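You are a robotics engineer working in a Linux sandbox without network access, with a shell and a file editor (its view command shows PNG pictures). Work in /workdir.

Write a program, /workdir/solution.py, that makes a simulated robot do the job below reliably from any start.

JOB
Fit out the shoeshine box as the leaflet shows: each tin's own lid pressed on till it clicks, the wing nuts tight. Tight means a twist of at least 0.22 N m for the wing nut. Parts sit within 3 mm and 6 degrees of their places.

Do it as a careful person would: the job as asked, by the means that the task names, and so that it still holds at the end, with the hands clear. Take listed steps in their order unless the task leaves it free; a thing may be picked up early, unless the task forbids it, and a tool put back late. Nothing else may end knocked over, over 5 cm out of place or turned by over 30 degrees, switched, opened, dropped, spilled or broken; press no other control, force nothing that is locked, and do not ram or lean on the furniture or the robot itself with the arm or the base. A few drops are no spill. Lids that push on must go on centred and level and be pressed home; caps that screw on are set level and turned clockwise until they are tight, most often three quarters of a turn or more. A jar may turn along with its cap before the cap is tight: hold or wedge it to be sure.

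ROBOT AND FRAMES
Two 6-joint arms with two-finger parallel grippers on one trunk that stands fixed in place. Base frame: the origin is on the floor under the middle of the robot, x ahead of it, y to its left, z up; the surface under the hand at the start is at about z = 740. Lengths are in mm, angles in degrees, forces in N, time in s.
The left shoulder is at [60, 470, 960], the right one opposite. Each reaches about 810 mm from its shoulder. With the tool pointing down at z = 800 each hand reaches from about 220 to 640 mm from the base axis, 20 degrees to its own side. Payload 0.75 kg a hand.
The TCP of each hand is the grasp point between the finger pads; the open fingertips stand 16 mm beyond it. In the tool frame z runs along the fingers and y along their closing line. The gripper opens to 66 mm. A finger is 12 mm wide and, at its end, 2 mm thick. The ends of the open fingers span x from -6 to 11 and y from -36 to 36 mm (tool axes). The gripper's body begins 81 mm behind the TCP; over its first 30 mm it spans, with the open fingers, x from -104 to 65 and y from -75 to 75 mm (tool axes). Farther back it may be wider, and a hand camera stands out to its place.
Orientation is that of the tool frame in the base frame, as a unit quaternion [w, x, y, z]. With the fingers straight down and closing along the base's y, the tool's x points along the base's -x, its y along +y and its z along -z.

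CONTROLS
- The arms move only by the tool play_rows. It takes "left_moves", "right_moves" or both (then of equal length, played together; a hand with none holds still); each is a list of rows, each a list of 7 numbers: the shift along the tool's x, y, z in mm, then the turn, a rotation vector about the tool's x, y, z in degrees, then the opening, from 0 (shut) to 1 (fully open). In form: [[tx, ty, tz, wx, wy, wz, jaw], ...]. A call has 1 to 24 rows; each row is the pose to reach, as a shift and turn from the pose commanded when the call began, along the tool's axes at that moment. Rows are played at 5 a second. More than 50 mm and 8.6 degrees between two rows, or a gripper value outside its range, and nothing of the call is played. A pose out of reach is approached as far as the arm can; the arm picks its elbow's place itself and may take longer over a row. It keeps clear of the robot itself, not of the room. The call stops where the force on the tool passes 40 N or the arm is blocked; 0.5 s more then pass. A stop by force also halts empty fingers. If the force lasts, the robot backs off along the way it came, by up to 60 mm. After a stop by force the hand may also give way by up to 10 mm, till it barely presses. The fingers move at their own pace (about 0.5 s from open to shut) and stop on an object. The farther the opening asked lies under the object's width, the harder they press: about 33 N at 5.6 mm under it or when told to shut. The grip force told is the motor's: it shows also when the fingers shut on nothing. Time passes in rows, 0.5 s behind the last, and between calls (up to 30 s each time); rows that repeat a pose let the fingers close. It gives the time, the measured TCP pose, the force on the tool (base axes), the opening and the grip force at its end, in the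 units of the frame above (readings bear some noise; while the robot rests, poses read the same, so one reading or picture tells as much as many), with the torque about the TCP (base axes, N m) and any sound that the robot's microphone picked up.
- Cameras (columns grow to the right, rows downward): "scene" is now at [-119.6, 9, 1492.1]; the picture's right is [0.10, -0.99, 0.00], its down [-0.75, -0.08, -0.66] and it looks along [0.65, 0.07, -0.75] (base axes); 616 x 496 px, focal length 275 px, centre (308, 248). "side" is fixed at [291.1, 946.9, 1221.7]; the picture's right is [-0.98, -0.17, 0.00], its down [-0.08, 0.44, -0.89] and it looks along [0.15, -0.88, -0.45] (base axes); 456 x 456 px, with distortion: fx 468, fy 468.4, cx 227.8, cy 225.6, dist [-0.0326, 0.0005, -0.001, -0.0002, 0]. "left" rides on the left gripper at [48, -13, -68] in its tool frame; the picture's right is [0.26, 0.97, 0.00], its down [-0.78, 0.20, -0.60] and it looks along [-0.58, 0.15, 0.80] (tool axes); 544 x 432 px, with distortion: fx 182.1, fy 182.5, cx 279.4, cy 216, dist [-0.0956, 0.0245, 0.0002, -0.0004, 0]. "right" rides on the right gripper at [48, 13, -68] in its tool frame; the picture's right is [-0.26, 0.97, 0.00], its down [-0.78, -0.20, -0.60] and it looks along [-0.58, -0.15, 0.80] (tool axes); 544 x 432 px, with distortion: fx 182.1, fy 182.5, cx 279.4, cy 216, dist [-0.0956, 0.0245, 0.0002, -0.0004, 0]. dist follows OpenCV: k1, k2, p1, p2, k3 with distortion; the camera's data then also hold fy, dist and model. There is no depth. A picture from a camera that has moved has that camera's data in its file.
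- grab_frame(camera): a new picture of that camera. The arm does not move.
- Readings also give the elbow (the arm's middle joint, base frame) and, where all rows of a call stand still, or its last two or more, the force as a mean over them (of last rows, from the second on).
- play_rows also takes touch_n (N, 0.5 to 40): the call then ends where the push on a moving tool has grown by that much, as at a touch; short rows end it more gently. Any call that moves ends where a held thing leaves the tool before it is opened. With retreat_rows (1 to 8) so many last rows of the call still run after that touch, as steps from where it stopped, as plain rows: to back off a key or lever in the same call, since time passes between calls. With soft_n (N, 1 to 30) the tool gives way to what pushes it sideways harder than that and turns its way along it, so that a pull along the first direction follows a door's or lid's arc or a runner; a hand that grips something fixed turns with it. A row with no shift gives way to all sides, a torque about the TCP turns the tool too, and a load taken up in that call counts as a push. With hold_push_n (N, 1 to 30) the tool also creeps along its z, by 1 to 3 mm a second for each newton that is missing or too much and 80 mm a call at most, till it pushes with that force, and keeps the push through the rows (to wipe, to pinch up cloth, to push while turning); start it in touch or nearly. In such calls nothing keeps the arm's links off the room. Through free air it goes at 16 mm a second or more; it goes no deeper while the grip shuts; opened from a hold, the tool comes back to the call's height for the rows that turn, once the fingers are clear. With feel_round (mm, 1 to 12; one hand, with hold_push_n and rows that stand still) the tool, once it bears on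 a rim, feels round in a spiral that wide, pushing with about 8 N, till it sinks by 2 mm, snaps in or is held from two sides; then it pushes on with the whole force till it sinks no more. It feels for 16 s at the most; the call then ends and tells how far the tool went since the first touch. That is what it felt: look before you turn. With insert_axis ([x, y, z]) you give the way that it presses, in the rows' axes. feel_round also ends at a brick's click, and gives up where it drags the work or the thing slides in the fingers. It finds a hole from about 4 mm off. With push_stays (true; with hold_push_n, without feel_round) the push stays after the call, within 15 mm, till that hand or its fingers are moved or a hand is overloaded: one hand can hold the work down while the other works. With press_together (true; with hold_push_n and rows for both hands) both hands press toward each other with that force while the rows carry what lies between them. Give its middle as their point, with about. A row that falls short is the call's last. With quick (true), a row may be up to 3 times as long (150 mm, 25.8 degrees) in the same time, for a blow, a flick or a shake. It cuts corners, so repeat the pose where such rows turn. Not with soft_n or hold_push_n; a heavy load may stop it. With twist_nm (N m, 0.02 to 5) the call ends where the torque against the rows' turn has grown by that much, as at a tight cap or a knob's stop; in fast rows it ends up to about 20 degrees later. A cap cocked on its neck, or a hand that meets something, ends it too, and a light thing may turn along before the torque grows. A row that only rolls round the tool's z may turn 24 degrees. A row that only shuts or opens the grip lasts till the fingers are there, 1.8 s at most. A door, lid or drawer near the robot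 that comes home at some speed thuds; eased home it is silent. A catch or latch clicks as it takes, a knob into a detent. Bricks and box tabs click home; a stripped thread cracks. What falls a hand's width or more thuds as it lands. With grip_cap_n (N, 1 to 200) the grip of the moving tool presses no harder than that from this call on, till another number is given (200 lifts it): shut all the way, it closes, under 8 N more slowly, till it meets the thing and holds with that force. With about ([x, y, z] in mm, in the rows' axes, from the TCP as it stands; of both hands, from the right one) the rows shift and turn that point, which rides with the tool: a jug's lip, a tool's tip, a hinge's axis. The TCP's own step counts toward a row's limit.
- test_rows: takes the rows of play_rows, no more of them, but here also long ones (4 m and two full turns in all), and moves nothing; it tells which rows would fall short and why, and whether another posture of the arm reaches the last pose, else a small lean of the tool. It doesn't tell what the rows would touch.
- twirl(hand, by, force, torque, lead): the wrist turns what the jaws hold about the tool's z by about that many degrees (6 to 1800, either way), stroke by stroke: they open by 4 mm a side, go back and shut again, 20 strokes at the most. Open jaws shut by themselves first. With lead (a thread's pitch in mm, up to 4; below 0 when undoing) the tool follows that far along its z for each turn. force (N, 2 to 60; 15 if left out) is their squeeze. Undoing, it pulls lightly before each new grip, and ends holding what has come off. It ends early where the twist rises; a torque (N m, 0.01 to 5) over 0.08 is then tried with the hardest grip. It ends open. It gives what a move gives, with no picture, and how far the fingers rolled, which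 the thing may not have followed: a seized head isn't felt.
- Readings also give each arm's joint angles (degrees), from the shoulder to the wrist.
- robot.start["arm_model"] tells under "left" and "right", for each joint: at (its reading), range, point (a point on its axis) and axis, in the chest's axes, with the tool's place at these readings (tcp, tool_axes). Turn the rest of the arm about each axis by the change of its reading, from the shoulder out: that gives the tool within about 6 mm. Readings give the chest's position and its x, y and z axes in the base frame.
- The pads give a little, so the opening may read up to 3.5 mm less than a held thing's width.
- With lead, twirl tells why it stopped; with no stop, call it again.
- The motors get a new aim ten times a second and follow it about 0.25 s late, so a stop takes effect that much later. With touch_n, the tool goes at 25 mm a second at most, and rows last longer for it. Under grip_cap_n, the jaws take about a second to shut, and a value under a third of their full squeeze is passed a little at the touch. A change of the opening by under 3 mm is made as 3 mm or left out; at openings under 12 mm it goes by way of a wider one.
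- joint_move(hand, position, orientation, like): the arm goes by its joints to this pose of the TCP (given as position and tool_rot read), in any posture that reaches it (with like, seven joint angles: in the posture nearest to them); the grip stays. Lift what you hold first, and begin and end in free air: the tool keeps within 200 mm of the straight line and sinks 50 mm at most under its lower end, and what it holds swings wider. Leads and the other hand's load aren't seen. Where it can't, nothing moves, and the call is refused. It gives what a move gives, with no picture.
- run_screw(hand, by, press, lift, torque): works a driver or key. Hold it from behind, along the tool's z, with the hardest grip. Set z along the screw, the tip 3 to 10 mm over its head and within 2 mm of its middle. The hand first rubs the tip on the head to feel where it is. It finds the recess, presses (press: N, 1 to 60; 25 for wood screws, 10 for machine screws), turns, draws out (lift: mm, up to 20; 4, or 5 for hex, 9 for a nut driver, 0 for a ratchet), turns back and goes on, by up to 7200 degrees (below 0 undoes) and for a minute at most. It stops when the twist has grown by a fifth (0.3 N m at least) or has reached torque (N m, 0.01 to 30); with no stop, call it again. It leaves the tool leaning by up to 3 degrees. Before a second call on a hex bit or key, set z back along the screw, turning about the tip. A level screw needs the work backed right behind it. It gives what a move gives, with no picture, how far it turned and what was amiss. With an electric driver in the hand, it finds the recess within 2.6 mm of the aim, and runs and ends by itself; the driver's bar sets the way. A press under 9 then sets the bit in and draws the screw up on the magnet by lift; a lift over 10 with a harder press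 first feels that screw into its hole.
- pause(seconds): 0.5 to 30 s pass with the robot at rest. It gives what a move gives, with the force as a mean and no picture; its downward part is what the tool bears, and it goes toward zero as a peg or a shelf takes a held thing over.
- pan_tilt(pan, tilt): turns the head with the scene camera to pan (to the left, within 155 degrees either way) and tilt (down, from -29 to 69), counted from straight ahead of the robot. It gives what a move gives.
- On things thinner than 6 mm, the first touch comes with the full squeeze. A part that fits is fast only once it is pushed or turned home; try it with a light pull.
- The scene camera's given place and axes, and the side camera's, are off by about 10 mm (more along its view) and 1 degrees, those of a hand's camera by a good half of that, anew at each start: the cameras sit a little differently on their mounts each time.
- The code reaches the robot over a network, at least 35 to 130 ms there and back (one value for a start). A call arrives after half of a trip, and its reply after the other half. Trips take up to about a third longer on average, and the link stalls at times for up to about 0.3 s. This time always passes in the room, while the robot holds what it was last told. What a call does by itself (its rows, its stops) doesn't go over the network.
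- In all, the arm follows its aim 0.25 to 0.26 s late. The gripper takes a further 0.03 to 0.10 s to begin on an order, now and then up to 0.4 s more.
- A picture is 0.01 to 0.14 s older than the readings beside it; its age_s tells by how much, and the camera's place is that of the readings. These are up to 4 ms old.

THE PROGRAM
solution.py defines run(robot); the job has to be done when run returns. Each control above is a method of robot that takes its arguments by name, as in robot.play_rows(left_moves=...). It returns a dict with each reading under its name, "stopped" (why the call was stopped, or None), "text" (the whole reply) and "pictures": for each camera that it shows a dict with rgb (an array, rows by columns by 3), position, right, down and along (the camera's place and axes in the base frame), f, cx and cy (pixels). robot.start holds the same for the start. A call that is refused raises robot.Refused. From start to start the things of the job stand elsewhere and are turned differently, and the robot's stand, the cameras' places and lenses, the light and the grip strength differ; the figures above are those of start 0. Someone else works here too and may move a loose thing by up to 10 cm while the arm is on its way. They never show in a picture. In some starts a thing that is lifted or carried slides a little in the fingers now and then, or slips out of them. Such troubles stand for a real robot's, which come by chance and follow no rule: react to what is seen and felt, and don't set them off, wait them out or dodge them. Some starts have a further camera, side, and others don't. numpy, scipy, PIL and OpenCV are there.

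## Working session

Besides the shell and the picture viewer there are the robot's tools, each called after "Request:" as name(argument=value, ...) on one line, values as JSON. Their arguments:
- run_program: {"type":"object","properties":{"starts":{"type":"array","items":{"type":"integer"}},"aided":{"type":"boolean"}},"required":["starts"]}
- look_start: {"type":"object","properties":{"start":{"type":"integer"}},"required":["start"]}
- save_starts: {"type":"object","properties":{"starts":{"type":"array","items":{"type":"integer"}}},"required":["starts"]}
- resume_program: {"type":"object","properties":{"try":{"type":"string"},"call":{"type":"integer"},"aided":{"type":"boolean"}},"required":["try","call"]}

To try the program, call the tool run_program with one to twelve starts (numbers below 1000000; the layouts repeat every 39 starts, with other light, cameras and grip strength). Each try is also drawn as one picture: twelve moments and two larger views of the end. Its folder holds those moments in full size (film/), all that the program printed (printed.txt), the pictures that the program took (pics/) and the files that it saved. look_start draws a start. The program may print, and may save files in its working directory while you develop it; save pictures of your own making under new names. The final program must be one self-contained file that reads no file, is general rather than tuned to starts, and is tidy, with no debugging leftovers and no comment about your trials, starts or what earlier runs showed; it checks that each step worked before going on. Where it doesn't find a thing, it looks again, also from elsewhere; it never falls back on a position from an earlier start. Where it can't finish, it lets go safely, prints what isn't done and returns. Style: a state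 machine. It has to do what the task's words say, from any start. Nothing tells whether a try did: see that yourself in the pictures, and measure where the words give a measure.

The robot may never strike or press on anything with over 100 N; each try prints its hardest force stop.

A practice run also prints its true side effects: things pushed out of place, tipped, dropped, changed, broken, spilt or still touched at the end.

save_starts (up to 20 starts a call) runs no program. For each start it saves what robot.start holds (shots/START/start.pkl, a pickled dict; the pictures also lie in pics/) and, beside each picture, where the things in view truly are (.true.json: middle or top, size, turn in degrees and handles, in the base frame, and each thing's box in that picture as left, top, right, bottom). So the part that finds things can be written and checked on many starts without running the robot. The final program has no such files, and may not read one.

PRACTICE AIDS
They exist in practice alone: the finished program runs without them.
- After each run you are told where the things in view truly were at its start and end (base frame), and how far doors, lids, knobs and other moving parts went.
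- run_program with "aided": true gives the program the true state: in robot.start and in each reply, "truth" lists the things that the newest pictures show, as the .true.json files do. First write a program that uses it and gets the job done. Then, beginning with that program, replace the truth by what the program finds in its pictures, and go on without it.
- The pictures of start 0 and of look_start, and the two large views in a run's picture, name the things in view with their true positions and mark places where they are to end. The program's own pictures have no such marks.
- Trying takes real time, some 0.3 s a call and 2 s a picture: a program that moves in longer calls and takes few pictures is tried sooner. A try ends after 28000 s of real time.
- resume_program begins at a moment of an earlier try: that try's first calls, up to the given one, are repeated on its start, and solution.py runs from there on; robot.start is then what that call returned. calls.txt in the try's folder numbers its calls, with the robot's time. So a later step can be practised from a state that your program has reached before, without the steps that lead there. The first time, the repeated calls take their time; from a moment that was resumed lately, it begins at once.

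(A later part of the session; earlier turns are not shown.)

```bash
cd /workdir && cat src/e_cell.py
```

```text
# ---------------------------------------------------------------- the arms, the things and looking at them

FULL_OPENING = 66.0
FLAT = 0.02
USUAL_SCORE = {"table": 0.84, "box": 0.8, "bar": 0.9, "rest": 0.85, "pad": 0.8, "long": 0.82, "short": 0.82,
               "rack": 0.64, "tin": 0.68, "lid": 0.76, "bottle": 0.82, "dauber": 0.78, "nut": 0.7}


class Thing:
    """A thing's pose: on the table, in a hand or in the box, whichever is its parent."""

    def __init__(self, cell, name, kind, colour=None):
        self.filter, self.name, self.kind, self.colour = cell.filter, name, kind, colour
        self.shape, self.parent, self.local, self.last, self.seated = SHAPES[kind], None, None, None, False
        self.part = self.filter.enrol(self, np.zeros(6))

    def correct(self, change):
        if self.local is not None:
            self.local = self.local @ step(change)

    def put(self, parent, local, *deviations):
        self.parent, self.local = parent, local
        self.filter.fade(self.part, 0.0)
        self.loosen(*deviations)

    def loosen(self, *deviations):
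        self.filter.loosen(self.part, *deviations)

    def hand_to(self, parent, *deviations):
        """Let the thing, as it lies, go along with another parent from now on."""
        self.put(parent, inv(parent.T) @ self.T if parent else self.T, *deviations)

    def lose(self):
        """Give up its pose, and keep in mind where it was last."""
        self.last, self.parent, self.local, self.seated = self.T, None, None, False

    @contextlib.contextmanager
    def imagined(self, parent, local):
        """Let the thing be elsewhere for the sake of a plan."""
        real = self.parent, self.local
        self.parent, self.local = parent, local
        try:
            yield
        finally:
            self.parent, self.local = real

    @property
    def known(self):
        return self.local is not None and (self.parent is None or self.parent.known)

    @property
    def doubts(self):
        """How far it may have moved since it was last seen: as a rule, and after a knock or a slip."""
        if isinstance(self.parent, Arm):
            doubts = [(0.5, 0.2, 0.5, 0.3, 1.5, 0.3), (3, 0.5, 4, 1, 7, 1)]
        elif self.parent:
            doubts = [(0.2, 0.2, 0.2, 0.1, 0.1, 0.1)]
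        elif self.kind == "pad":
            doubts = [(0.3, 0.3, 0.5, 1, 0.5, 0.3), (5, 5, 3, 8, 3, 4)]
        else:
            yaw = min(15, 400 / self.shape.radius)
            doubts = [(0.3, 0.3, 0, 0, 0, 0.1), (6, 6, 0, 0, 0, yaw)] + [(22, 22, 0, 0, 0, 6)] * (self.kind == "box")
        return np.array(doubts) * vec(1, 1, 1, 1, 1, self.kind not in ROUND_KINDS)

    @property
    def T(self):
        return self.parent.T @ self.local if self.parent else self.local

    def frame(self):
        return (self.parent.frame() if self.parent else self.filter.origin()).then(self.local, self.part)


class Mount:
    """Where a camera truly sits in the frame that carries it."""

    def __init__(self, cell, local, *deviations):
        self.filter, self.nominal, self.deviations = cell.filter, local, deviations
        self.local, self.part = local, cell.filter.enrol(self, *deviations)

    def correct(self, change):
        self.local = self.local @ step(change)

    def forget(self):
        self.local = self.nominal
        self.filter.fade(self.part, 0.0)
        self.filter.loosen(self.part, *self.deviations)


class Arm:
    """One arm: the errors of its readings, the slack of its joints, and its moves."""

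    OFFSETS = vec(0.8, 0.6, 0.7, 2.2, 1.9, 2.8)
    DRIFT = vec(0.05, 0.08, 0.08, 0.15, 0.15, 0.15)
    JITTER = vec(0.08, 0.09, 0.12, 0.2, 0.15, 0.2)
    STIFFNESS = vec(80, 270, 227, 40, 110, 9)
    known = True

    def __init__(self, cell, hand):
        self.cell, self.hand, self.filter = cell, hand, cell.filter
        start = cell.robot.start
        self.take_readings(start)
        self.opening = FULL_OPENING
        self.slack, self.doubt = self.dead_band(self.q)[0], np.ones(6)
        self.offsets, self.drift = np.zeros(6), np.zeros(6)
        self.part = self.filter.enrol(self, self.OFFSETS, self.DRIFT)
        self.base = Mount(cell, pose(SHOULDER[hand]), (6, 3, 2, 0.3, 0.3, 0.01))
        self.camera_read, self.pictures = inv(self.read) @ View(start["pictures"][hand]).read, 1
        self.camera = Mount(cell, self.camera_read, (3.5, 3.5, 5.5, 0.4, 0.4, 0.4))

    def forget(self):
        self.offsets, self.drift = np.zeros(6), np.zeros(6)
        self.filter.fade(self.part, 0.0)
        self.filter.loosen(self.part, self.OFFSETS, self.DRIFT)
        self.base.forget()
        self.camera.forget()

    def take_readings(self, reply):
        w, x, y, z = reply[self.hand + "_tool_rot"]
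        self.locate(pose(reply[self.hand + "_position"], Rotation.from_quat([x, y, z, w]).as_matrix()))
        self.width = reply[self.hand + "_gripper_width"]
        self.force = vec(*reply[self.hand + "_wrist_force"])
        self.twist = float(self.read[:3, 2] @ reply[self.hand + "_wrist_torque"])

    def take_camera_place(self, place):
        """A picture tells the camera's place, and with it the tool's, once more."""
        self.pictures += 1
        self.camera_read = blend(self.camera_read, inv(self.read) @ place, 1 / self.pictures)
        before = self.q
        self.locate(blend(self.read, place @ inv(self.camera_read), 0.5))
        self.slack += before - self.q

    def locate(self, read):
        self.read, self.q = read, joints_for(self.hand, read)

    def correct(self, change):
        self.offsets, self.drift = self.offsets + change[:6], self.drift + change[6:]

    def tool_at(self, q):
        """The tool's true pose when the joints read q."""
        return self.base.local @ pose(-SHOULDER[self.hand]) @ forward(self.hand, q + self.offsets + self.drift)

    @property
    def T(self):
        return self.tool_at(self.q)

    @property
    def held(self):
        return next((thing for thing in self.cell.things if thing.known and thing.parent is self), None)

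    def frame(self, q=None):
        q = (self.q if q is None else q) + self.offsets + self.drift
        tool, slopes = forward(self.hand, q), jacobian(self.hand, q)
        frame = self.filter.origin().then(self.base.local, self.base.part).then(pose(-SHOULDER[self.hand]) @ tool)
        frame.slope[:, self.part] += np.tile(np.vstack([tool[:3, :3].T @ slopes[:3], tool[:3, :3].T @ slopes[3:]]), 2)
        return frame

    def camera_frame(self, q):
        return self.frame(q).then(self.camera.local, self.camera.part)

    def joints(self, T):
        """The readings at which the tool truly has the pose T; None where the arm can't get there."""
        q = joints_for(self.hand, pose(SHOULDER[self.hand]) @ inv(self.base.local) @ T)
        if q is None:
            return None
        q = q - self.offsets - self.drift
        return q if (q > JOINT_LOW).all() and (q < JOINT_HIGH).all() else None

    def bodies(self, q=None, opening=None):
        """The shapes of fingers, hand, forearm and upper arm with their poses."""
        q = self.q if q is None else q
        tool, points = self.tool_at(q), arm_chain(self.hand, q + self.offsets)[1]
        opening = self.width if opening is None else opening
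        return [(fingers_shape(round(max(opening, 0))), tool), (HAND_SHAPE, tool),
                (FOREARM_SHAPE, pointing(points[2], points[3])), (UPPER_ARM_SHAPE, pointing(points[1], points[2]))]

    def dead_band(self, q):
        """How far each joint's aim lies beyond it at rest: the middle of that range and half its width."""
        tool = forward(self.hand, q)
        reach = norm((at(tool, (0, 0, -100)) - SHOULDER[self.hand])[:2]) / 100
        return vec(0, -0.2 * reach, -0.3, 0, -0.08, 0), vec(0.13, 0.16 * reach, 0.35, 0.12, 0.17, 0.12)

    def rows(self, path, opening):
        """Rows that take the joints along path: each joint is led by its slack, the way it has to go."""
        begin = inv(forward(self.hand, self.q + self.slack))
        middle, half = self.dead_band(self.q)
        here, slack, heading, rows = self.q.copy(), np.clip(self.slack, middle - half, middle + half), np.zeros(6), []
        for q, jaw in zip(path, np.broadcast_to(opening, len(path))):
            moving = np.abs(q - here) > 0.025
            middle, half = self.dead_band(q)
            heading[moving] = np.sign(q - here)[moving]
            slack[moving], here[moving] = (middle + heading * half)[moving], q[moving]
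            rows.append(np.r_[unstep(begin @ forward(self.hand, here + slack)), jaw / FULL_OPENING].tolist())
        return rows, here + slack, heading

    def arrived(self, reply, aim=None, heading=None, free=False):
        """Take in the readings after a move. One through free air shows where the joints' aim really lies."""
        before = self.q
        self.take_readings(reply)
        went, (middle, half) = self.q - before, self.dead_band(self.q)
        if aim is None:
            self.slack, self.doubt = middle, np.ones(6)
        else:
            self.slack, self.doubt = aim - self.q, self.doubt + (0.02 * norm(went)) ** 2 + 0.0005
        if free:
            moved = (went * heading > 0.06) | (np.abs(went) > 1.5)
            likely = np.where(moved, middle + heading * half, np.clip(self.slack, middle - half, middle + half))
            gain = self.doubt / (self.doubt + self.JITTER ** 2)
            self.slack += gain * (likely - self.slack)
            self.doubt *= 1 - gain * moved
        keep = math.exp(-norm(went) / 40 - 0.01)
        drift = slice(self.part.start + 6, self.part.stop)
        self.drift *= keep
        self.filter.fade(drift, keep)
        self.filter.loosen(drift, self.DRIFT * math.sqrt(1 - keep ** 2))

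    def follow(self, path, opening=None, free=True, **options):
        return self.cell.play({self: (path, self.opening if opening is None else opening)}, free, **options)

    def line(self, T, pace=20.0, start=None):
        """Joint readings along the straight way to T, about pace mm apart; None where it leaves the reach."""
        start = self.T if start is None else start
        way, twist = T[:3, 3] - start[:3, 3], rotvec(start[:3, :3].T @ T[:3, :3])
        count = max(1, math.ceil(norm(way) / pace), math.ceil(norm(twist) / min(5.5, pace)))
        path = [self.joints(pose(start[:3, 3] + way * share, start[:3, :3] @ turn(twist * share)))
                for share in np.arange(1, count + 1) / count]
        return None if any(q is None for q in path) else path

    def go(self, T, pace=20.0, opening=None, free=True, **options):
        path = self.line(T, pace)
        if path is None:
            raise Trouble(f"the {self.hand} arm can't reach there")
        return self.follow(path, opening, free, **options)

    def settle(self, T, within=0.4):
        """Move to T and correct what the soft joints leave over."""
        for _ in range(5):
            off = self.T[:3, 3] - T[:3, 3]
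            if norm(off[:2]) < within and abs(off[2]) < 1 + within and norm(rotvec(inv(T) @ self.T)) < 0.7 * within:
                return
            self.go(T, 4)

    def roll(self, angle, pace, axis=EZ, **options):
        """Turn the tool about an axis of its own; clockwise, seen along the fingers, counts up."""
        shares = np.linspace(0, 1, 1 + math.ceil(abs(angle) / pace))[1:]
        rows = [[0, 0, 0, *(axis * angle * share).tolist(), self.opening / FULL_OPENING] for share in shares]
        aim = self.q + self.slack + vec(0, 0, 0, 0, 0, SIDE[self.hand] * angle)
        reply = self.cell.robot.play_rows(**{self.hand + "_moves": rows}, **options)
        self.arrived(reply, None if reply["stopped"] or "about" in options else aim)
        return reply

    def bearing(self, q, force):
        """The joints' aim at which the tool, held back at the readings q, presses with this force."""
        return q + np.degrees(jacobian(self.hand, q)[:3].T @ force * 0.18 / math.pi / self.STIFFNESS)

    def grip(self, *openings):
        """Stand still, without pushing, while the fingers go to these openings in turn."""
        return self.follow([self.q] * len(openings), openings, False)


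def pointing(start, end):
    z = unit(end - start)
    x = unit(np.cross(z, EY + 0.01 * EX))
    return pose(start, np.column_stack([x, np.cross(z, x), z]))


class Trouble(Exception):
    """A step did not go as planned."""


class Cell:
    """The robot and everything that is known about the things before it."""

    def __init__(self, robot):
        self.robot, self.filter = robot, Filter()
        self.arms = {hand: Arm(self, hand) for hand in SIDE}
        self.head = Mount(self, np.eye(4), (7, 7, 15, 0.9, 0.9, 0.9))
        self.things, self.sounds = [], []

    def add(self, name, kind, colour=None):
        self.things.append(Thing(self, name, kind, colour))
        return self.things[-1]

    def forget(self):
        """Give up all that was learnt about the cameras, the arms and the things."""
        self.head.forget()
        for arm in self.arms.values():
            arm.forget()
        for thing in self.things:
            thing.local = None

    def first(self, kind):
        return next(thing for thing in self.things if thing.kind == kind)

    def play(self, moves, free=True, **options):
        """Play equally long paths on one or both arms; moves maps an arm to its path and opening."""
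        length = len(next(iter(moves.values()))[0])
        for first in range(0, length, 24):
            plans = {arm: arm.rows(path[first:first + 24], opening) for arm, (path, opening) in moves.items()}
            reply = self.robot.play_rows(**{arm.hand + "_moves": plan[0] for arm, plan in plans.items()}, **options)
            self.sounds += [reply["heard"]] if reply.get("heard") else []
            for arm, (_, aim, heading) in plans.items():
                arm.opening = float(np.ravel(moves[arm][1])[-1])
                if reply["stopped"] or "hold_push_n" in options:
                    arm.arrived(reply)
                else:
                    arm.arrived(reply, aim, heading, free)
            if reply["stopped"]:
                break
        return reply

    def picture(self, arm=None):
        """A new picture from a hand's camera or the head's, with a function that gives the camera's frame."""
        name = arm.hand if arm else "scene"
        view = View(self.robot.grab_frame(camera=name)["pictures"][name])
        view.arm = arm
        if arm:
            arm.take_camera_place(view.read)
            view.frame = functools.partial(arm.camera_frame, arm.q)
        else:
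            view.frame = lambda: self.filter.origin().then(view.read).then(self.head.local, self.head.part)
        view.postures = {other: (other.q, other.width) for other in self.arms.values()}
        return view

    def screens(self, view, but=()):
        """All that may hide something in a view, in the camera's frame."""
        back, found = inv(view.frame().T), []
        for arm, posture in view.postures.items():
            bodies = [(shape, back @ T, 0.7 if arm is view.arm else 6.0) for shape, T in arm.bodies(*posture)]
            found += bodies[:1] if arm is view.arm else bodies
        found.append((TRUNK_SHAPE, back, 3.0))
        found += [(DECK_SHAPE, back @ t.T, 0.3) for t in self.things if t.kind == "box" and t.known and t not in but]
        return found + [(t.shape, back @ t.T, 0.3) for t in self.things if t.known and t not in but]

    def measure(self, view, thing, take=True, doubts=(np.zeros(6),)):
        """Fit a thing in a view, allowing that it moved by one of the doubts, and take the fit in if it is good.

        Gives the fit, or None if too little of the thing shows.
        """
        frame, usual = thing.frame().seen_from(view.frame()), USUAL_SCORE.get(thing.kind, 0.75)
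        best, screens = None, self.screens(view, [thing])
        for doubt in doubts:
            fit = fit_shape(view, thing.shape, frame.T, self.filter.spread(frame) + variances(doubt), screens, usual)
            if fit and fit.amount >= 5 and (best is None or fit.score > best.score + 0.07):
                best, fit.doubt, fit.good = fit, doubt, fit.score > 0.78 * usual
            if best and best.score > 0.95 * usual:
                break
        if take and best and best.good:
            self.take_in(view, thing, best)
        return best

    def take_in(self, view, thing, fit):
        floor = variances([0.08 + norm(at(fit.T, thing.shape.middle)) / 1500] * 3, [0.06] * 3)
        thing.loosen(fit.doubt)
        self.filter.observe(lambda: thing.frame().seen_from(view.frame()), fit, floor)

    def measure_fingers(self, view):
        """Find the camera's place on its mount from the fingers in its picture."""
        def predict():
            return view.arm.frame().seen_from(view.frame())
        frame = predict()
        fit = fit_shape(view, finger_edges(view.arm.width), frame.T, self.filter.spread(frame), good=0.78)
        if fit and fit.score > 0.66:
            self.filter.observe(predict, fit, variances([0.35] * 3, [0.15] * 3))
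        return fit

    def look(self, arm, *things):
        """Follow some things up in a new picture. Gives the view and those of the things that show well."""
        view = self.picture(arm)
        return view, [t for t in things if (fit := self.measure(view, t, doubts=t.doubts)) and fit.good]
```

```bash
cd /workdir && cat src/f_plan.py src/g_find.py
```

```text
# ---------------------------------------------------------------- choosing grasps and ways

PINCH = vec(2.4, 0, 14)
SHUT = 0.0
HAND_MARGIN, ARM_MARGIN, TRAVEL_MARGIN = 2.0, 15.0, 14.0


def leaning(heading, lean):
    """The tool pointing down, then swung by lean about its closing line toward the heading."""
    return rz(heading) @ ry(-lean) @ DOWN


class Grasp(collections.namedtuple("Grasp", "tool width wide loose cost", defaults=[SHUT] * 4)):
    """A pose of the tool in a thing's frame, with the thing's width there and the openings to come and to go."""


def lifted(tool, height):
    """The tool drawn back upward, square to its closing line."""
    return shifted(tool, height * unit(EZ - tool[:3, 1] * tool[2, 1]))


def pinches(point, width, play, cost=0.0, most=45, rise=0.0, cant=0.0, yaw=0.0, slack=3.0):
    """Grasps at a point of an upright thing, with the tool swung about its closing line by up to most."""
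    return [Grasp(pose(point + EZ * rise * abs(lean), rx(cant) @ leaning(yaw, lean)) @ pose(-PINCH), width,
                  min(FULL_OPENING, width + play), width + slack, cost + (min(abs(lean), 50) / 22) ** 2)
            for lean in range(-most, most + 1, 5)]


GRASPS = {
    "long": [grasp for x in (0, -25, 25) for grasp in pinches((x, 0, 23), 4, 14, cost=abs(x) / 15)],
    "short": [grasp for x in (-20, 20) for grasp in pinches((x, 0, 23), 4, 14)],
    "tin": pinches((0, 0, 18), 54.4, 12),
    "lid": pinches((0, 0, 4.2), 57.6, 12, rise=0.04),
    "bottle": pinches((0, 0, 70), 27.5, 20, most=60, slack=5),
    "dauber": pinches((0, 0, 64), 21, 24, most=60, slack=10),
    "bar": pinches((0, 0, 6.5), 54, 12),
    "nut": [grasp for yaw in (0, -15, 15, -30, 30) for grasp in pinches((0, 0, 4), 16.5, 14, (yaw / 15) ** 2, rise=0.055, yaw=yaw)],
    "pad": [grasp for x in (0, -25, 25, -45, 45)
            for z, cant, cost in ((17, 0, 0), (19.5, 0, 1), (17, -7, 3), (17, 7, 3), (14, -14, 6), (14, 14, 6))
            for grasp in pinches((x, 0, z), 56, 10, cost + (x / 22) ** 2, cant=cant)],
}
TWINS = {kind: [flat(0, 0, 0, yaw) for yaw in range(0, 360, 5 if kind in ROUND_KINDS else 180)] for kind in GRASPS}
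Stance = collections.namedtuple("Stance", "cost twin tool drop", defaults=[0])
Plan = collections.namedtuple("Plan", "cost arm grasp pick place goal")


class Goal:
    """Where a thing is to go: a pose on the table or in another thing, and the heights it may be let go from."""

    def __init__(self, parent, local, drops=(0,), grasps=None):
        self.parent, self.local, self.drops, self.grasps = parent, local, drops, grasps

    @property
    def T(self):
        return self.parent.T @ self.local if self.parent else self.local


def strain(q):
    """How awkward a posture is: near the end of the reach, of a joint's range, or with a straight wrist."""
    short = vec(58 - q[2], 35 - q[4], q[4] - 105, abs(q[5]) - 135, abs(q[3]) - 70) / vec(9, 10, 6, 14, 20)
    return float((np.maximum(short, 0) ** 2).sum())


class Planner:
    """Finds grasps and ways on which an arm and its load touch nothing."""

    def __init__(self, cell):
        self.cell = cell

    def obstacles(self, arm, but=()):
        found = [(t.shape, t.T, 0.0) for t in self.cell.things if t.known and t.parent is not arm and t not in but]
        for other in self.cell.arms.values():
            if other is not arm:
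                found += [(shape, T, 8.0) for shape, T in other.bodies()]
        return found + [(TRUNK_SHAPE, np.eye(4), 10.0)]

    @staticmethod
    def clearance(arm, q, opening, obstacles, enough, load=None):
        """The least gap, up to enough, between the arm at the readings q and the table or an obstacle."""
        bodies = [body + (margin,) for body, margin in zip(arm.bodies(q, opening), (0, HAND_MARGIN, ARM_MARGIN))]
        if load:
            bodies.append((load.shape, bodies[0][1] @ load.local, 0))
        for shape, T, margin in bodies:
            enough = min(enough, (shape.points @ T[2, :3]).min() + T[2, 3] - TABLE_Z - margin + 2 * (margin == 0))
            for other, place, more in obstacles:
                if enough < 0:
                    return enough
                enough = gap_between(shape, T, other, place, enough + margin + more) - margin - more
        return enough

    @staticmethod
    def stances(arm, grasp, place, twins):
        """The twins of a thing at place with which the arm reaches a grasp and above it, the easiest first."""
        found = []
        for twin in twins:
            tool = place @ twin @ grasp.tool
            q = arm.joints(tool) if tool[2, 2] < -0.4 else None
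            above = None if q is None else arm.joints(raised(tool, 60 if tool[2, 3] < TABLE_Z + 140 else 30))
            if above is not None and abs(above - q).max() < 60:
                found.append(Stance(max(strain(q), strain(above)), twin, tool))
        return sorted(found, key=lambda stance: stance.cost)

    def best_stance(self, arm, stances, opening, obstacles, bound, wanted, drops=(0,)):
        """Of some stances the cheapest under bound, counting gaps under wanted and the height to let go from."""
        best = None
        for stance in stances:
            for drop in drops:
                cost, q = stance.cost + 0.6 * (drop - drops[0]), arm.joints(raised(stance.tool, drop))
                if cost >= bound or q is None:
                    break
                gap = self.clearance(arm, q, opening, obstacles, wanted)
                for height in (25, 50):
                    above = arm.joints(lifted(stance.tool, drop + height))
                    if gap > 0.3 and above is not None:
                        gap = self.clearance(arm, above, opening, obstacles, gap)
                cost += 8 * (1 - gap / wanted) ** 2
                if gap > 0.3 and cost < bound:
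                    bound, best = cost, Stance(cost, stance.twin, stance.tool, drop)
                if gap < -0.6 * (drops[-1] - drop) - 3:
                    break
        return best

    def placing(self, arm, thing, grasp, goal, bound=25.0):
        """The best stance to let a thing go at a goal."""
        stances = self.stances(arm, grasp, goal.T, TWINS["tin" if thing.kind == "nut" else thing.kind]) if bound > 0 else []
        return self.best_stance(arm, stances, grasp.loose, self.obstacles(arm, [thing]), bound, 3.0, goal.drops)

    def choose(self, arm, thing, goal=None, bound=25.0):
        """The best way to take a thing and bring it to a goal, or None."""
        obstacles, best = self.obstacles(arm, [thing]), None
        for grasp in sorted(goal and goal.grasps or GRASPS[thing.kind], key=lambda g: g.cost):
            if thing.parent and thing.kind in ("tin", "lid"):
                grasp = grasp._replace(wide=grasp.width + 5)
            picks = self.stances(arm, grasp, thing.T, TWINS[thing.kind]) if grasp.cost < bound else []
            if not picks:
                continue
            cost, place = grasp.cost, None
            if goal is not None:
                place = self.placing(arm, thing, grasp, goal, bound - cost - picks[0].cost)
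                if place is None:
                    continue
                cost += place.cost
            pick = self.best_stance(arm, picks, grasp.wide, obstacles, bound - cost, 4.0)
            if pick is not None:
                bound = cost + pick.cost
                best = Plan(bound, arm, grasp, pick, place, goal)
        return best

    def poke(self, arm, thing, point):
        """The best stance for the shut fingertips on a point of a thing, or None."""
        obstacles, best, bound = self.obstacles(arm, [thing] + [t for t in self.cell.things if t.kind == "tin"]), None, 25.0
        for lean in sorted(range(-55, 56, 5), key=abs):
            tip = vec(2.4 - 5 * np.sign(lean), 0, 16)
            grasp = Grasp(pose(point, leaning(0, lean)) @ pose(-tip), cost=(lean / 15) ** 2)
            stances = [stance._replace(cost=stance.cost + grasp.cost)
                       for stance in self.stances(arm, grasp, thing.T, TWINS["tin"][::2])]
            best = self.best_stance(arm, stances, SHUT, obstacles, bound, 5.0) or best
            bound = best.cost if best else bound
        return best

    def vantage(self, point, eyes):
        """An empty hand and a free pose from which it sees a point well, from another side than these eyes did."""
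        working = [(shape, T) for arm in self.cell.arms.values() if arm.held for shape, T in arm.bodies()]
        screens = [(shape, inv(T)) for shape, T in working + [(t.shape, t.T) for t in self.cell.things if t.known]
                   if shape.distance(at(inv(T), point)[None], 1) > 0.5]
        found = []
        for arm in [arm for arm in self.cell.arms.values() if not arm.held]:
            away = point - SHOULDER[arm.hand]
            obstacles = self.obstacles(arm) + [(shape, raised(T, by), 0.0) for shape, T in working for by in (-50, 50)]
            for heading, lean, roll, far in RANDOM.uniform((-90, -30, -90, 60), (90, 70, 90, 220), (250, 4)):
                T = pose(point, leaning(math.degrees(math.atan2(away[1], away[0])) + heading, lean) @ rz(roll)) @ pose((-15, 0, -far))
                q, eye = arm.joints(T), at(T, arm.camera.local[:3, 3])
                if q is not None:
                    hidden = any(shape.hides(at(back, eye), at(back, point)[None], 2)[0] for shape, back in screens)
                    alike = max([unit(eye - point) @ unit(other - point) - 0.7 for other in eyes] + [0])
                    found.append((strain(q) + far / 30 + 5 * hidden + 25 * alike - 2 * unit(eye - point)[2], arm, T, q, obstacles))
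        for _, arm, T, q, obstacles in sorted(found, key=lambda entry: entry[0]):
            if self.clearance(arm, q, FULL_OPENING, obstacles, 21) > 20:
                return arm, T
        raise Trouble("no hand gets a look there")

    def sweep(self, arm, start, end):
        """Joint readings from start to end, so close that each step fits in a row."""
        poses = [arm.tool_at(start + (end - start) * share) for share in np.linspace(0, 1, 9)]
        steps = [unstep(inv(a) @ b) for a, b in zip(poses, poses[1:])]
        count = math.ceil(8 * max(max(norm(d[:3]) / 32, norm(d[3:]) / 5.8) for d in steps) + 1e-6)
        return [start + (end - start) * (k + 1) / count for k in range(count)]

    def way(self, arm, T, opening, room=TRAVEL_MARGIN):
        """A free path to the tool pose T: up as far as needed, across, and down. None if there is none."""
        obstacles, load, ends = self.obstacles(arm), arm.held, (arm.T, T)
        gaps = [self.clearance(arm, q, opening, obstacles, room, load) for q in (arm.q, arm.joints(T))]

        def free(q):
            here = arm.tool_at(q)
            margin = min(room, *(gap - 2 + room / 120 * norm(unstep(inv(end) @ here) * vec(1, 1, 1, 2, 2, 2))
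                                 for gap, end in zip(gaps, ends)))
            return self.clearance(arm, q, opening, obstacles, margin + 1, load) > margin

        def leg(end, height, freedom):
            rise = max(0.0, height - end[2, 3])
            inward = unit((SHOULDER[arm.hand] - end[:3, 3]) * vec(1, 1, 0))
            off = unit(EZ + freedom * vec(*RANDOM.normal(0, 0.8, 2), 0)) * RANDOM.uniform(10, 70)
            bend = shifted(end, off if freedom else EZ * rise)
            aside = freedom * (inward * RANDOM.uniform(0, 120) + vec(*RANDOM.normal(0, 25, 2), 0))
            swing = freedom * (np.cross(EZ, inward) * RANDOM.uniform(0, 20) + EZ * RANDOM.normal(0, 15))
            top = pose(bend[:3, 3] + EZ * max(0.0, height - bend[2, 3]) + aside, turn(swing) @ end[:3, :3])
            parts = [arm.line(bend, 24, end) if rise or freedom else [], arm.line(top, 24, bend) if freedom else []]
            if None not in parts and all(free(q) for q in (parts[0] + parts[1])[::-1]):
                return [arm.joints(end)] + parts[0] + parts[1]
            return None

        for freedom, tries in ((0, 1), (0.5, 4), (1, 8)):
            for height in np.repeat(np.arange(min(end[2, 3] for end in ends), TABLE_Z + 360, 25), tries):
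                up = leg(ends[0], height, freedom * RANDOM.integers(2))
                down = up and leg(ends[1], height, freedom * RANDOM.integers(2))
                across = down and self.sweep(arm, arm.q if len(up) == 1 else up[-1], down[-1])
                if across and all(free(across[k]) for k in RANDOM.permutation(len(across))):
                    return up[1:] + across + down[-2::-1]
        return self.way(arm, T, opening, room / 2) if room > 5 else None

    def travel(self, arm, T, opening=None):
        opening = arm.opening if opening is None else opening
        path = None if arm.joints(T) is None else self.way(arm, T, max(opening, arm.width))
        if path is None:
            raise Trouble(f"the {arm.hand} arm has no free way")
        reply = arm.follow(path, opening)
        if reply["stopped"]:
            raise Trouble(f"the {arm.hand} arm was stopped on its way")


# ---------------------------------------------------------------- keeping track of the things

SURVEY = (((310, 420, 1000), -5, 5, 0), ((470, 370, 1000), -10, 30, 0),
          ((420, 170, 1000), -40, 25, 35), ((330, 90, 960), -55, 12, -15))
LANDMARKS = ("box", "bar", "leaflet")
RACK_SLOTS = [flat(0, y, 6) for y in (42, 0, -42)]
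LEAST_VOTE = {"leaflet": 0.0, "long": 0.0, "short": 0.0, "bottle": 0.1, "tin": 0.08, "lid": 0.08}
LEAST_SCORE = {"nut": 0.42, "lid": 0.48}


def vantages(arm, variety=0.0):
    """Poses from which a hand sees its half of the table."""
    s = -SIDE[arm.hand]
    return [pose(vec(x, s * y, z) + variety * RANDOM.uniform(-40, 40, 3) * vec(1, 1.5, 0.5),
                 leaning(s * heading + variety * RANDOM.uniform(-20, 20), lean) @ rz(-s * roll))
            for (x, y, z), heading, lean, roll in SURVEY]


class Finder:
    """Looks for things by their colours, and makes sure of them by their edges."""

    def __init__(self, cell):
        self.cell, self.table, self.ghosts = cell, cell.add("table", "table"), []

    def room_for(self, thing, near=None):
        """A test of where a thing may stand: on the table, in no other thing, and close to near if given."""
        others = [t for t in self.cell.things if t.known and t not in (thing, self.table) and not t.parent
                  and {t.kind, thing.kind} != {"pad", "rest"}]
        margin = 0.4 * skin_of(thing.kind, thing.colour).width

        def allowed(spots):
            on = at(inv(self.table.T if self.table.known else flat(580, 0, TABLE_Z)), spots)
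            free = (abs(on[:, 1]) < TABLE_HALF[1] - 15) & (on[:, 0] > 5 - TABLE_HALF[0]) & (on[:, 0] < 190)
            for other in others:
                on = at(inv(other.T), spots)[:, :2]
                if other.kind in ROUND_KINDS:
                    free &= np.linalg.norm(on, axis=1) > other.shape.high[0] + margin
                else:
                    free &= ((on < other.shape.low[:2] - margin) | (on > other.shape.high[:2] + margin)).any(1)
            for ghost in self.ghosts if thing.kind == "nut" else ():
                free &= np.linalg.norm(spots[:, :2] - ghost[:2], axis=1) > 15
            return free if near is None else free & (np.linalg.norm(spots[:, :2] - near[:2], axis=1) < 170)
        return allowed

    def edge_score(self, thing, T, views, deviations):
        """How well a thing at about T would lie on the edges in some views. Nothing is taken in."""
        thing.put(None, T, *deviations)
        fits = [fit for fit in (self.cell.measure(view, thing, take=False) for view in views) if fit]
        thing.local = None
        amounts = [min(fit.amount, 80) for fit in fits]
        return (sum(fit.score * amount for fit, amount in zip(fits, amounts)) + 0.55 * 20) / (sum(amounts) + 20)

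    def candidates(self, thing, sights, near):
        """Poses where a thing may be, with their votes."""
        skin, rack = skin_of(thing.kind, thing.colour), self.cell.first("rack")
        if thing.kind in DIVIDERS:
            dividers = [t for t in self.cell.things if t.kind in DIVIDERS and t.known]
            slots = [rack.T @ slot for slot in RACK_SLOTS if rack.known]
            slots = [T for T in slots if all(norm((T - t.T)[:3, 3]) > 20 for t in dividers)]
            return [(poll(sights, skin, np.r_[T[:3, 3], yaw_of(T)][None])[0], T) for T in slots]
        found = seek(sights, skin, self.room_for(thing, near), [TABLE_Z + 5 * (thing.kind == "pad")])
        return [(vote, T @ flat(0, 0, 0, yaw)) for vote, T in found for yaw in (0, 180)[:1 + (thing.kind == "box")]]

    def find(self, things, sights, near=None):
        """Look for things that may be taken for one another, and share the places out among them."""
        views, places, rated = [sight.view for sight in sights], [], {}
        for looks, thing in {(t.kind, t.colour): t for t in things}.items():
            doubt = self.doubt(thing, len(views) == 1 and thing.kind in LANDMARKS)
            for vote, T in self.candidates(thing, sights, near):
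                score = self.edge_score(thing, T, views, doubt)
                if vote > LEAST_VOTE.get(thing.kind, 0.15) and score > LEAST_SCORE.get(thing.kind, 0.52):
                    places += [T] * all(norm((T - place)[:2, 3]) > 30 for place in places)
                    key = looks, int(np.argmin([norm((T - place)[:2, 3]) for place in places]))
                    rated[key] = max(rated.get(key, (0,)), (vote + 2 * score, T, doubt), key=lambda entry: entry[0])
        table = [[rated.get(((t.kind, t.colour), k), (0,)) for k in range(len(places))] for t in things]
        merits = np.array([[max(0, entry[0] - 1.0) for entry in row] for row in table])
        pairs = [pair for pair in zip(*linear_sum_assignment(merits, maximize=True)) if merits[pair]]
        for row, column in pairs:
            thing, (_, T, doubt) = things[row], table[row][column]
            thing.put(None, T, *doubt)
            for view in sorted(views, key=lambda view: norm((view.frame().T - T)[:3, 3])):
                self.cell.measure(view, thing)
            for sight in sights:
                sight.cover(thing.shape, inv(sight.eye) @ thing.T, 2.5)

    @staticmethod
    def doubt(thing, wide=False):
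        """How far a thing may be from where its colours put it."""
        if thing.kind == "pad":
            return 6, 6, 5, 14, 5, 4
        shift, yaw = (20, 3) if wide else (3, 15) if thing.kind == "nut" else (3, 2)
        return shift, shift, FLAT, FLAT, FLAT, FLAT if thing.kind in ROUND_KINDS else yaw

    def sights(self, views):
        sights = [Sight(view, self.cell.screens(view)) for view in views]
        return [sight for sight in sights if sight.usable]

    def find_all(self, things, views, near=None):
        """Look for those things that are not known, in this order; tins and lids are told apart together."""
        sights = self.sights(views) if not all(thing.known for thing in things) else []
        for thing in things if sights else []:
            kinds = ("tin", "lid") if thing.kind in ("tin", "lid") else (thing.kind,)
            for _ in range(2):
                if not thing.known:
                    self.find([t for t in things if t.kind in kinds and not t.known], sights, near)

    def take_bearings(self, views):
        """Find the large things, and by them the errors of cameras and arms, anew till all the views agree."""
        head, box, bar = views[0], self.cell.first("box"), self.cell.first("bar")
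        for least in (0.93, 0.92, 0.9, 0.88, 0.85, 0.8, 0):
            self.cell.forget()
            self.find_all([box, bar], [head])
            if not box.known:
                continue
            for view in views[1:]:
                self.cell.measure_fingers(view)
            amounts = {view: len(seen_pieces(view, box.shape, inv(view.frame().T) @ box.T)[0]) for view in views[1:]}
            self.follow_up(sorted(amounts, key=amounts.get, reverse=True), [box, bar])
            self.find_all([self.cell.first("leaflet")], [head])
            doubt = (14, 35, FLAT, FLAT, FLAT, 1)
            places = [flat(x, 0, TABLE_Z) for x in range(550, 720, 20)]
            self.table.put(None, max(places, key=lambda T: self.edge_score(self.table, T, views, doubt)), *doubt)
            self.follow_up(views, [self.table])
            if min(self.agreement([view for view in views if view.arm is arm], things)
                   for arm in (None, *self.cell.arms.values()) for things in ([box, bar], [self.table])) >= least:
                return

    def agreement(self, views, things):
        """How well some things lie on the edges in some views, as a share of what is usual."""
        fits = [(fit, USUAL_SCORE.get(t.kind, 0.75)) for view in views for t in things
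                if t.known and (fit := self.cell.measure(view, t, take=False))]
        return (sum(fit.amount * fit.score / usual for fit, usual in fits) + 4) / (sum(fit.amount for fit, _ in fits) + 5)

    def rate(self, thing, parent, local, doubt, views):
        """How well a thing at about this pose agrees with some views together, and the pose at which it does."""
        with self.cell.filter.trial():
            thing.put(parent, local, *doubt)
            self.follow_up(views, [thing])
            return self.agreement(views, [thing]), thing.local

    def follow_up(self, views, things):
        """Take in how some things lie in some views; what does not fit at first may fit after the rest."""
        pairs = [(view, thing) for view in views for thing in things if thing.known]
        for _ in range(2):
            pairs = [pair for pair in pairs if (fit := self.cell.measure(*pair)) and not fit.good]

    def forget(self, thing):
        """Give up a loose thing's place. A nut is small, and a spot may have been taken for it."""
        if not thing.parent:
            self.ghosts += [thing.T[:3, 3]] * (thing.kind == "nut")
            thing.local = None

    def confirm(self, thing, view):
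        """Make sure of a loose thing that did not show well: look for it round its last place."""
        last, thing.local = thing.T, None
        self.find_all([thing], [view], last[:3, 3])
        self.ghosts += [last[:3, 3]] * (thing.kind == "nut" and not thing.known)
        return thing.known

    def refresh(self):
        """Look over the table from the head, and find anew whatever is no longer where it was."""
        view, box = self.cell.picture(), self.cell.first("box")
        loose = [t for t in self.cell.things if t.known and not t.parent and t.kind in GRASPS]
        sight = Sight(view, self.cell.screens(view, loose))
        fit = self.cell.measure(view, box, False, box.doubts) if box.known else None
        if fit and fit.good and norm(unstep(inv(box.T) @ view.frame().T @ fit.T) * vec(1, 1, 0, 0, 0, 3)) > 5:
            self.cell.measure(view, box, doubts=box.doubts[1:])
        elif not (fit and fit.good):
            box.local = None
        for thing in loose:
            place = np.r_[thing.T[:3, 3], yaw_of(thing.T)][None]
            vote, share = sight.agreement(skin_of(thing.kind, thing.colour), place, 80)
            if share[0] > 0.4 and vote[0] < 0:
                fit = self.cell.measure(view, thing, take=False)
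                if fit and not fit.good:
                    thing.local = None
        self.find_all([t for t in self.cell.things if t.local is None], [view])
```

```bash
cd /workdir && cat src/h_layout.py
```

```text
# ---------------------------------------------------------------- where the box and the parts are to go

FIXED_KINDS = ("table", "leaflet", "rack", "rest")
BOX_HALF = vec(153, 86)
STUD_HOLD, STUD_GRASP = vec(2.4, 0, 11), Grasp(None, 5.8)
NUT_REACH, HAUL_REACH, RELAY_COST = 562.0, 735.0, 5.0
Landing = collections.namedtuple("Landing", "cost T blockers")
Haul = collections.namedtuple("Haul", "near far pull goal")


def reach(arm, point):
    return norm((point - SHOULDER[arm.hand])[:2])


def footprint(thing):
    """Points on a thing's edges, as far as they are low enough to be in the box's way."""
    points = at(thing.T, thing.shape.probes)
    return points[points[:, 2] < TABLE_Z + STUD_Z]


def box_gap(T, points, end_margin=0.0):
    """How far points are from the box standing at T, seen from above."""
    over = abs(at(inv(T), points)[:, :2]) - BOX_HALF - vec(end_margin, 0)
    return float(np.linalg.norm(np.maximum(over, 0), axis=1).min())


def between(A, B, pace):
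    """Poses after A up to B, about pace mm or a quarter as many degrees apart."""
    way, twist = B[:3, 3] - A[:3, 3], rotvec(A[:3, :3].T @ B[:3, :3])
    count = math.ceil(max(norm(way), 4 * norm(twist)) / pace + 1e-6)
    return [pose(A[:3, 3] + way * k / count, A[:3, :3] @ turn(twist * k / count)) for k in range(1, count + 1)]


class Layout:
    """Decides where the box is to stand, how it gets there, and by which hands and stops a part goes."""

    def __init__(self, cell, planner):
        self.cell, self.planner, self.arms = cell, planner, list(cell.arms.values())
        self.box, self.bar = cell.first("box"), cell.first("bar")

    def standing(self):
        """What stands or lies on the table beside the box."""
        return [t for t in self.cell.things if t.known and not t.parent and t.kind not in ("table", "box")]

    def stud_ends(self, T):
        """For each arm the x, in the frame of the box at T, of the stud on its side."""
        return {arm: -SIDE[arm.hand] * STUD_X * np.sign(T[1, 0]) for arm in self.arms}

    def landings(self):
        """Poses for the box in which both hands reach into it and work its nuts from above, the best first."""
        across = 90 if abs(wrap(yaw_of(self.box.T) - 90)) < 55 else -90
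        places = [flat(x, y, TABLE_Z, across + swing) for x in range(420, 520, 10) for y in range(-60, 90, 10)
                  for swing in range(-20, 26, 5)]
        shorts = [t for t in self.standing() if t.kind == "short"]
        prints, found = {thing: footprint(thing) for thing in self.standing()}, []
        for T in [self.box.T] + places:
            reaches = [reach(arm, at(T, (x, 0, 0))) for arm, x in self.stud_ends(T).items()]
            if max(reaches) > NUT_REACH + 6 * (T is self.box.T):
                continue
            cost = sum((max(0.0, r - 510) / 30) ** 2 for r in reaches) + (wrap(yaw_of(T) - 90, 180) / 15) ** 2
            cost += ((T[1, 3] - 5) / 50) ** 2 + (max(0.0, T[0, 3] - 440) / (25 if across > 0 else 45)) ** 2
            if len(shorts) == 2:
                arm = min(self.arms, key=lambda arm: reach(arm, shorts[0].T[:3, 3]))
                wrist = at(T, (-CROSS_X * np.sign(self.stud_ends(T)[arm]), 150 * np.sign(T[1, 0]), 0))
                cost += min(14.0, (max(0.0, reach(arm, wrist) - 545) / 16) ** 2)
            blockers = []
            for thing, points in prints.items():
                gap = box_gap(T, points, 8 * (thing.kind in ROUND_KINDS))
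                if thing.kind in FIXED_KINDS or thing.kind in DIVIDERS:
                    cost += 99 * (gap < 10) + (thing.kind == "long") * (max(0.0, 90 - gap) / 14) ** 2
                elif thing is self.bar:
                    blockers += [thing] * (gap < 12 or box_gap(T, at(thing.T, corners((-25, 25), (-27, 27), [0]))) < 31)
                elif gap < 24:
                    blockers.append(thing)
            cost += 3.0 * (T is not self.box.T) + sum({"bar": 5.0, "pad": 8.0}.get(t.kind, 1.5) for t in blockers)
            if cost < 60:
                found.append(Landing(cost, T, blockers))
        return sorted(found, key=lambda landing: landing.cost)

    @staticmethod
    def stud_tool(arm, T, x, lean):
        """The tool's pose when it pinches the stud at x of the box at T, pointing away from its shoulder."""
        away = T[:3, :3].T @ (at(T, (x, 0, 0)) - SHOULDER[arm.hand])
        return T @ pose((x, 0, 135), leaning(math.degrees(math.atan2(away[1], away[0])), lean)) @ pose(-STUD_HOLD)

    def stud_path(self, arm, x, poses, leans):
        """Readings that keep a hand on a stud through these poses of the box; None if it can't."""
        path = [arm.joints(self.stud_tool(arm, T, x, lean)) for T, lean in zip(poses, leans)]
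        return None if any(q is None for q in path) else path

    def stud_leans(self, arm, x, poses, firsts=range(0, 65, 5)):
        """How a hand on a stud is to lean through these poses of the box, as steadily as it can."""
        best, least = None, math.inf
        for first, last in itertools.product(firsts, range(0, 65, 5)):
            cost, leans = ((first - last) / 8) ** 2 + (first / 30) ** 2, np.linspace(first, last, len(poses))
            above = [raised(poses[0], 40)] if len(firsts) > 1 else [poses[0]]
            path = cost < least and self.stud_path(arm, x, above + poses, np.r_[first, leans])
            if path and cost + max(map(strain, path)) < least:
                best, least = leans, cost + max(map(strain, path))
        if best is None:
            raise Trouble(f"the {arm.hand} hand can't follow the box")
        return best

    def touched(self, poses, margin):
        """The things that the box would come too near in these poses."""
        return [t for t in self.standing() if any(gap_between(self.box.shape, T, t.shape, t.T, margin) < margin for T in poses)]

    def haul(self, goal):
        """The box's way to goal. If its far stud is out of reach, its near end is lifted and drawn in first."""
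        start, ends = self.box.T, self.stud_ends(goal)
        near, far = sorted(self.arms, key=lambda arm: at(start, (ends[arm], 0, 0))[0])
        inward = start[:3, 0] * np.sign(ends[near])
        draw = next(d for d in range(0, 400, 10) if reach(far, at(start, (ends[far], 0, 0)) + inward * d) < HAUL_REACH
                    or at(start, (ends[near], 0, 0))[0] + inward[0] * d < 250)
        pull, heel = [start], pose((BOX_HALF[0] * np.sign(ends[far]), 0, 0))
        for tilt in (5, 8, 11, 14) if draw else ():
            tipped = start @ heel @ pose(R=ry(tilt * np.sign(ends[far]))) @ inv(heel)
            pull = [start] + between(start, tipped, 8) + between(tipped, shifted(tipped, inward * draw), 12)
            if not self.touched(pull[len(pull) // 3:], 7):
                break
        return Haul((near, ends[near]), (far, ends[far]), pull, goal)

    def carry(self, start, goal):
        """The box's poses from start to goal, lifted no higher than it takes to clear what is in between."""
        for lift in (10, 32, 55, 85, 115):
            up = flat(*start[:2, 3], max(TABLE_Z + lift, start[2, 3]), yaw_of(start))
            across = between(up, raised(goal, lift), 12)
            if not self.touched(across, 9):
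                break
        down = between(across[-1], raised(goal, 8), 10) + between(raised(goal, 8), goal, 3)
        return between(start, up, 6) + across + down

    def spots(self, thing, keep_out):
        """Free places (x, y, z, yaw) on the table with their costs, outside the box's poses keep_out."""
        length, width = thing.shape.high[:2]
        radius = width if thing.kind in ("bar", "pad") else length
        yaws = range(0, 180, 10) if radius < length else [0]
        spots = np.array(list(itertools.product(range(260, 720, 15), range(-570, 571, 15), [TABLE_Z], yaws)))
        along = np.linspace(radius - length, length - radius, 1 + int((length - radius) / 15))[:, None, None]
        points = spots[:, :3] + along * np.column_stack([np.cos(np.radians(spots[:, 3])), np.sin(np.radians(spots[:, 3])), 0 * spots[:, 3]])
        gaps = np.where((abs(at(inv(self.cell.first("table").T), points)[..., :2]) < TABLE_HALF - radius - 8).all(2), 60.0, 0)
        for shape, T in [(t.shape, t.T) for t in self.standing() if t is not thing] + [(self.box.shape, T) for T in keep_out]:
            over = abs(at(inv(T), points) - shape.middle)[..., :2] - (shape.high - shape.middle)[:2]
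            gaps = np.minimum(gaps, np.linalg.norm(np.maximum(over, 0), axis=2) - radius - 14 * (shape is self.box.shape))
        free = gaps.min(0) > 16
        return spots[free], ((60 - gaps.min(0)[free]) / 25) ** 2

    @staticmethod
    def few(spots, costs, count):
        """Goals at the cheapest few of some places, well apart."""
        chosen = []
        for spot in spots[np.argsort(costs)[:2000]]:
            if len(chosen) < count and all(norm(spot - other) > 40 for other in chosen):
                chosen.append(spot)
        return [Goal(None, flat(*spot)) for spot in chosen]

    @staticmethod
    def stretch(arm, spots, origin=None):
        """The cost of places far out in an arm's reach, or too near for a hand that leans to reach origin."""
        far = np.linalg.norm(spots[:, :2] - SHOULDER[arm.hand][:2], axis=1)
        least = 300 if origin is None or reach(arm, origin) < 650 else reach(arm, origin) - 110
        return (np.maximum(far - 540, 0) / 50) ** 2 + (np.maximum(least - far, 0) / 30) ** 2

    def direct(self, thing, goal, bound=25.0):
        plans = [self.planner.choose(arm, thing, goal, bound) for arm in self.arms]
        return min(filter(None, plans), key=lambda plan: plan.cost, default=None)

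    def aside(self, thing, keep_out, shunned=None):
        """A plan to set a thing down where it is out of the box's way, and well away from shunned; or None."""
        spots, costs = self.spots(thing, keep_out)
        costs = costs + np.linalg.norm(spots[:, :3] - thing.T[:3, 3], axis=1) / 120
        if shunned:
            costs += np.maximum(220 - np.linalg.norm(spots[:, :3] - shunned.T[:3, 3], axis=1), 0) / 25
        plans = []
        for arm in self.arms:
            if self.planner.choose(arm, thing):
                for goal in self.few(spots, costs + self.stretch(arm, spots, thing.T[:3, 3]), 6):
                    plans.append(self.planner.choose(arm, thing, goal))
                    if plans[-1] and plans[-1].cost < 4:
                        break
        return min(filter(None, plans), key=lambda plan: plan.cost, default=None)

    def make_way(self, thing, goal):
        """For a thing that no hand gets to its goal: the neighbour, or else the thing, to move first, with its plan."""
        others = [t for t in self.standing() if t is not thing and t.kind in GRASPS and t.kind not in DIVIDERS]
        for other in sorted(others, key=lambda t: gap_between(t.shape, t.T, thing.shape, thing.T, 300))[:4]:
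            with other.imagined(None, None):
                helps = self.route(thing, goal)
            if helps and (plan := self.aside(other, [self.box.T], thing)):
                return other, plan
        return thing, None if thing.kind in DIVIDERS else self.aside(thing, [self.box.T], thing)

    def way_in(self, thing):
        """The free shift after which a thing that is too far out, or hemmed in, is easiest to take."""
        others, table = [t for t in self.standing() + [self.box] if t is not thing and t.known], self.cell.first("table")

        def gap(T):
            return min(gap_between(thing.shape, T, t.shape, t.T, 12) for t in others)

        def cost(way):
            end = shifted(thing.T, way)
            if (abs((inv(table.T) @ end)[:2, 3]) > TABLE_HALF - 30).any() or min(map(gap, between(thing.T, end, 20))) < gap(thing.T) - 1:
                return math.inf
            arm = min(self.arms, key=lambda arm: reach(arm, end[:3, 3]))
            with thing.imagined(None, end):
                plan = self.planner.choose(arm, thing)
            return (plan.cost if plan else 30) + reach(arm, end[:3, 3]) / 40 + norm(way) / 60 - gap(end) / 4
        return min((rz(heading) @ EX * length for heading in range(0, 360, 30) for length in (35, 70)), key=cost)

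    def put_away(self, arm, thing, grasp, origin):
        """A plan to get rid of the held thing: back where it came from, or onto a free spot. None if there is none."""
        goals = [origin]
        if thing.kind not in DIVIDERS:
            spots, costs = self.spots(thing, [self.box.T] * self.box.known)
            costs += np.linalg.norm(spots[:, :2] - origin.T[:2, 3], axis=1) / 120
            goals = self.few(spots, costs + self.stretch(arm, spots), 12) + goals
        held = grasp._replace(tool=inv(thing.local))
        return next((Plan(place.cost, arm, grasp, None, place, goal) for goal in goals
                     if (place := self.planner.placing(arm, thing, held, goal))), None)

    def stops(self, thing, giver, taker):
        """Places where one hand may leave a thing for another, or for itself to take it anew."""
        if thing.kind == "short":
            taken = [t.T for t in self.cell.things if t.kind == "short" and t.parent is self.box]
            slots = [Goal(self.box, flat(x, 0, DECK_Z, 90)) for x in (-CROSS_X, CROSS_X)]
            return [slot for slot in slots if all(norm((slot.T - T)[:3, 3]) > 30 for T in taken)]
        if thing.kind in ("long", "bar"):
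            return []
        spots, costs = self.spots(thing, [self.box.T])
        if self.bar.known and (thing.kind == "nut" or not self.bar.parent and thing.kind in ("tin", "lid", "bottle")):
            on_bar = at(self.bar.T, [(x, 0, BAR_HEIGHT) for x in (-100, -70, -20, 0, 20, 70, 100)])
            spots, costs = np.vstack([spots, np.pad(on_bar, ((0, 0), (0, 1)))]), np.r_[costs, np.ones(len(on_bar))]
        return self.few(spots, costs + self.stretch(giver, spots, thing.T[:3, 3]) + self.stretch(taker, spots), 5)

    def route(self, thing, goal):
        """The plan for a thing's next leg: straight to its goal, or to a stop if that makes both ends much easier."""
        best = self.direct(thing, goal)
        least = best.cost if best else 40.0
        if least < RELAY_COST + (10 if thing.kind == "short" else 1):
            return best
        picks = {arm: self.planner.choose(arm, thing) for arm in self.arms}
        places = {arm: min((grasp.cost + stance.cost for grasp in goal.grasps or GRASPS[thing.kind]
                            if (stance := self.planner.placing(arm, thing, grasp, goal, least - RELAY_COST - grasp.cost))),
                           default=math.inf) for arm in self.arms}
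        pairs = [(picks[giver].cost + places[taker] + RELAY_COST, giver, taker)
                 for giver in self.arms for taker in self.arms if picks[giver]]
        for floor, giver, taker in sorted(pairs, key=lambda pair: pair[0]):
            for stop in self.stops(thing, giver, taker) if floor < least - 1 else ():
                first = floor < least - 2 and self.planner.choose(giver, thing, stop, least - RELAY_COST - places[taker])
                if first:
                    with thing.imagined(None, stop.T @ first.place.twin):
                        second = self.planner.choose(taker, thing, goal, least - RELAY_COST - first.cost)
                    if second:
                        best, least = first, first.cost + second.cost + RELAY_COST
        return best
```

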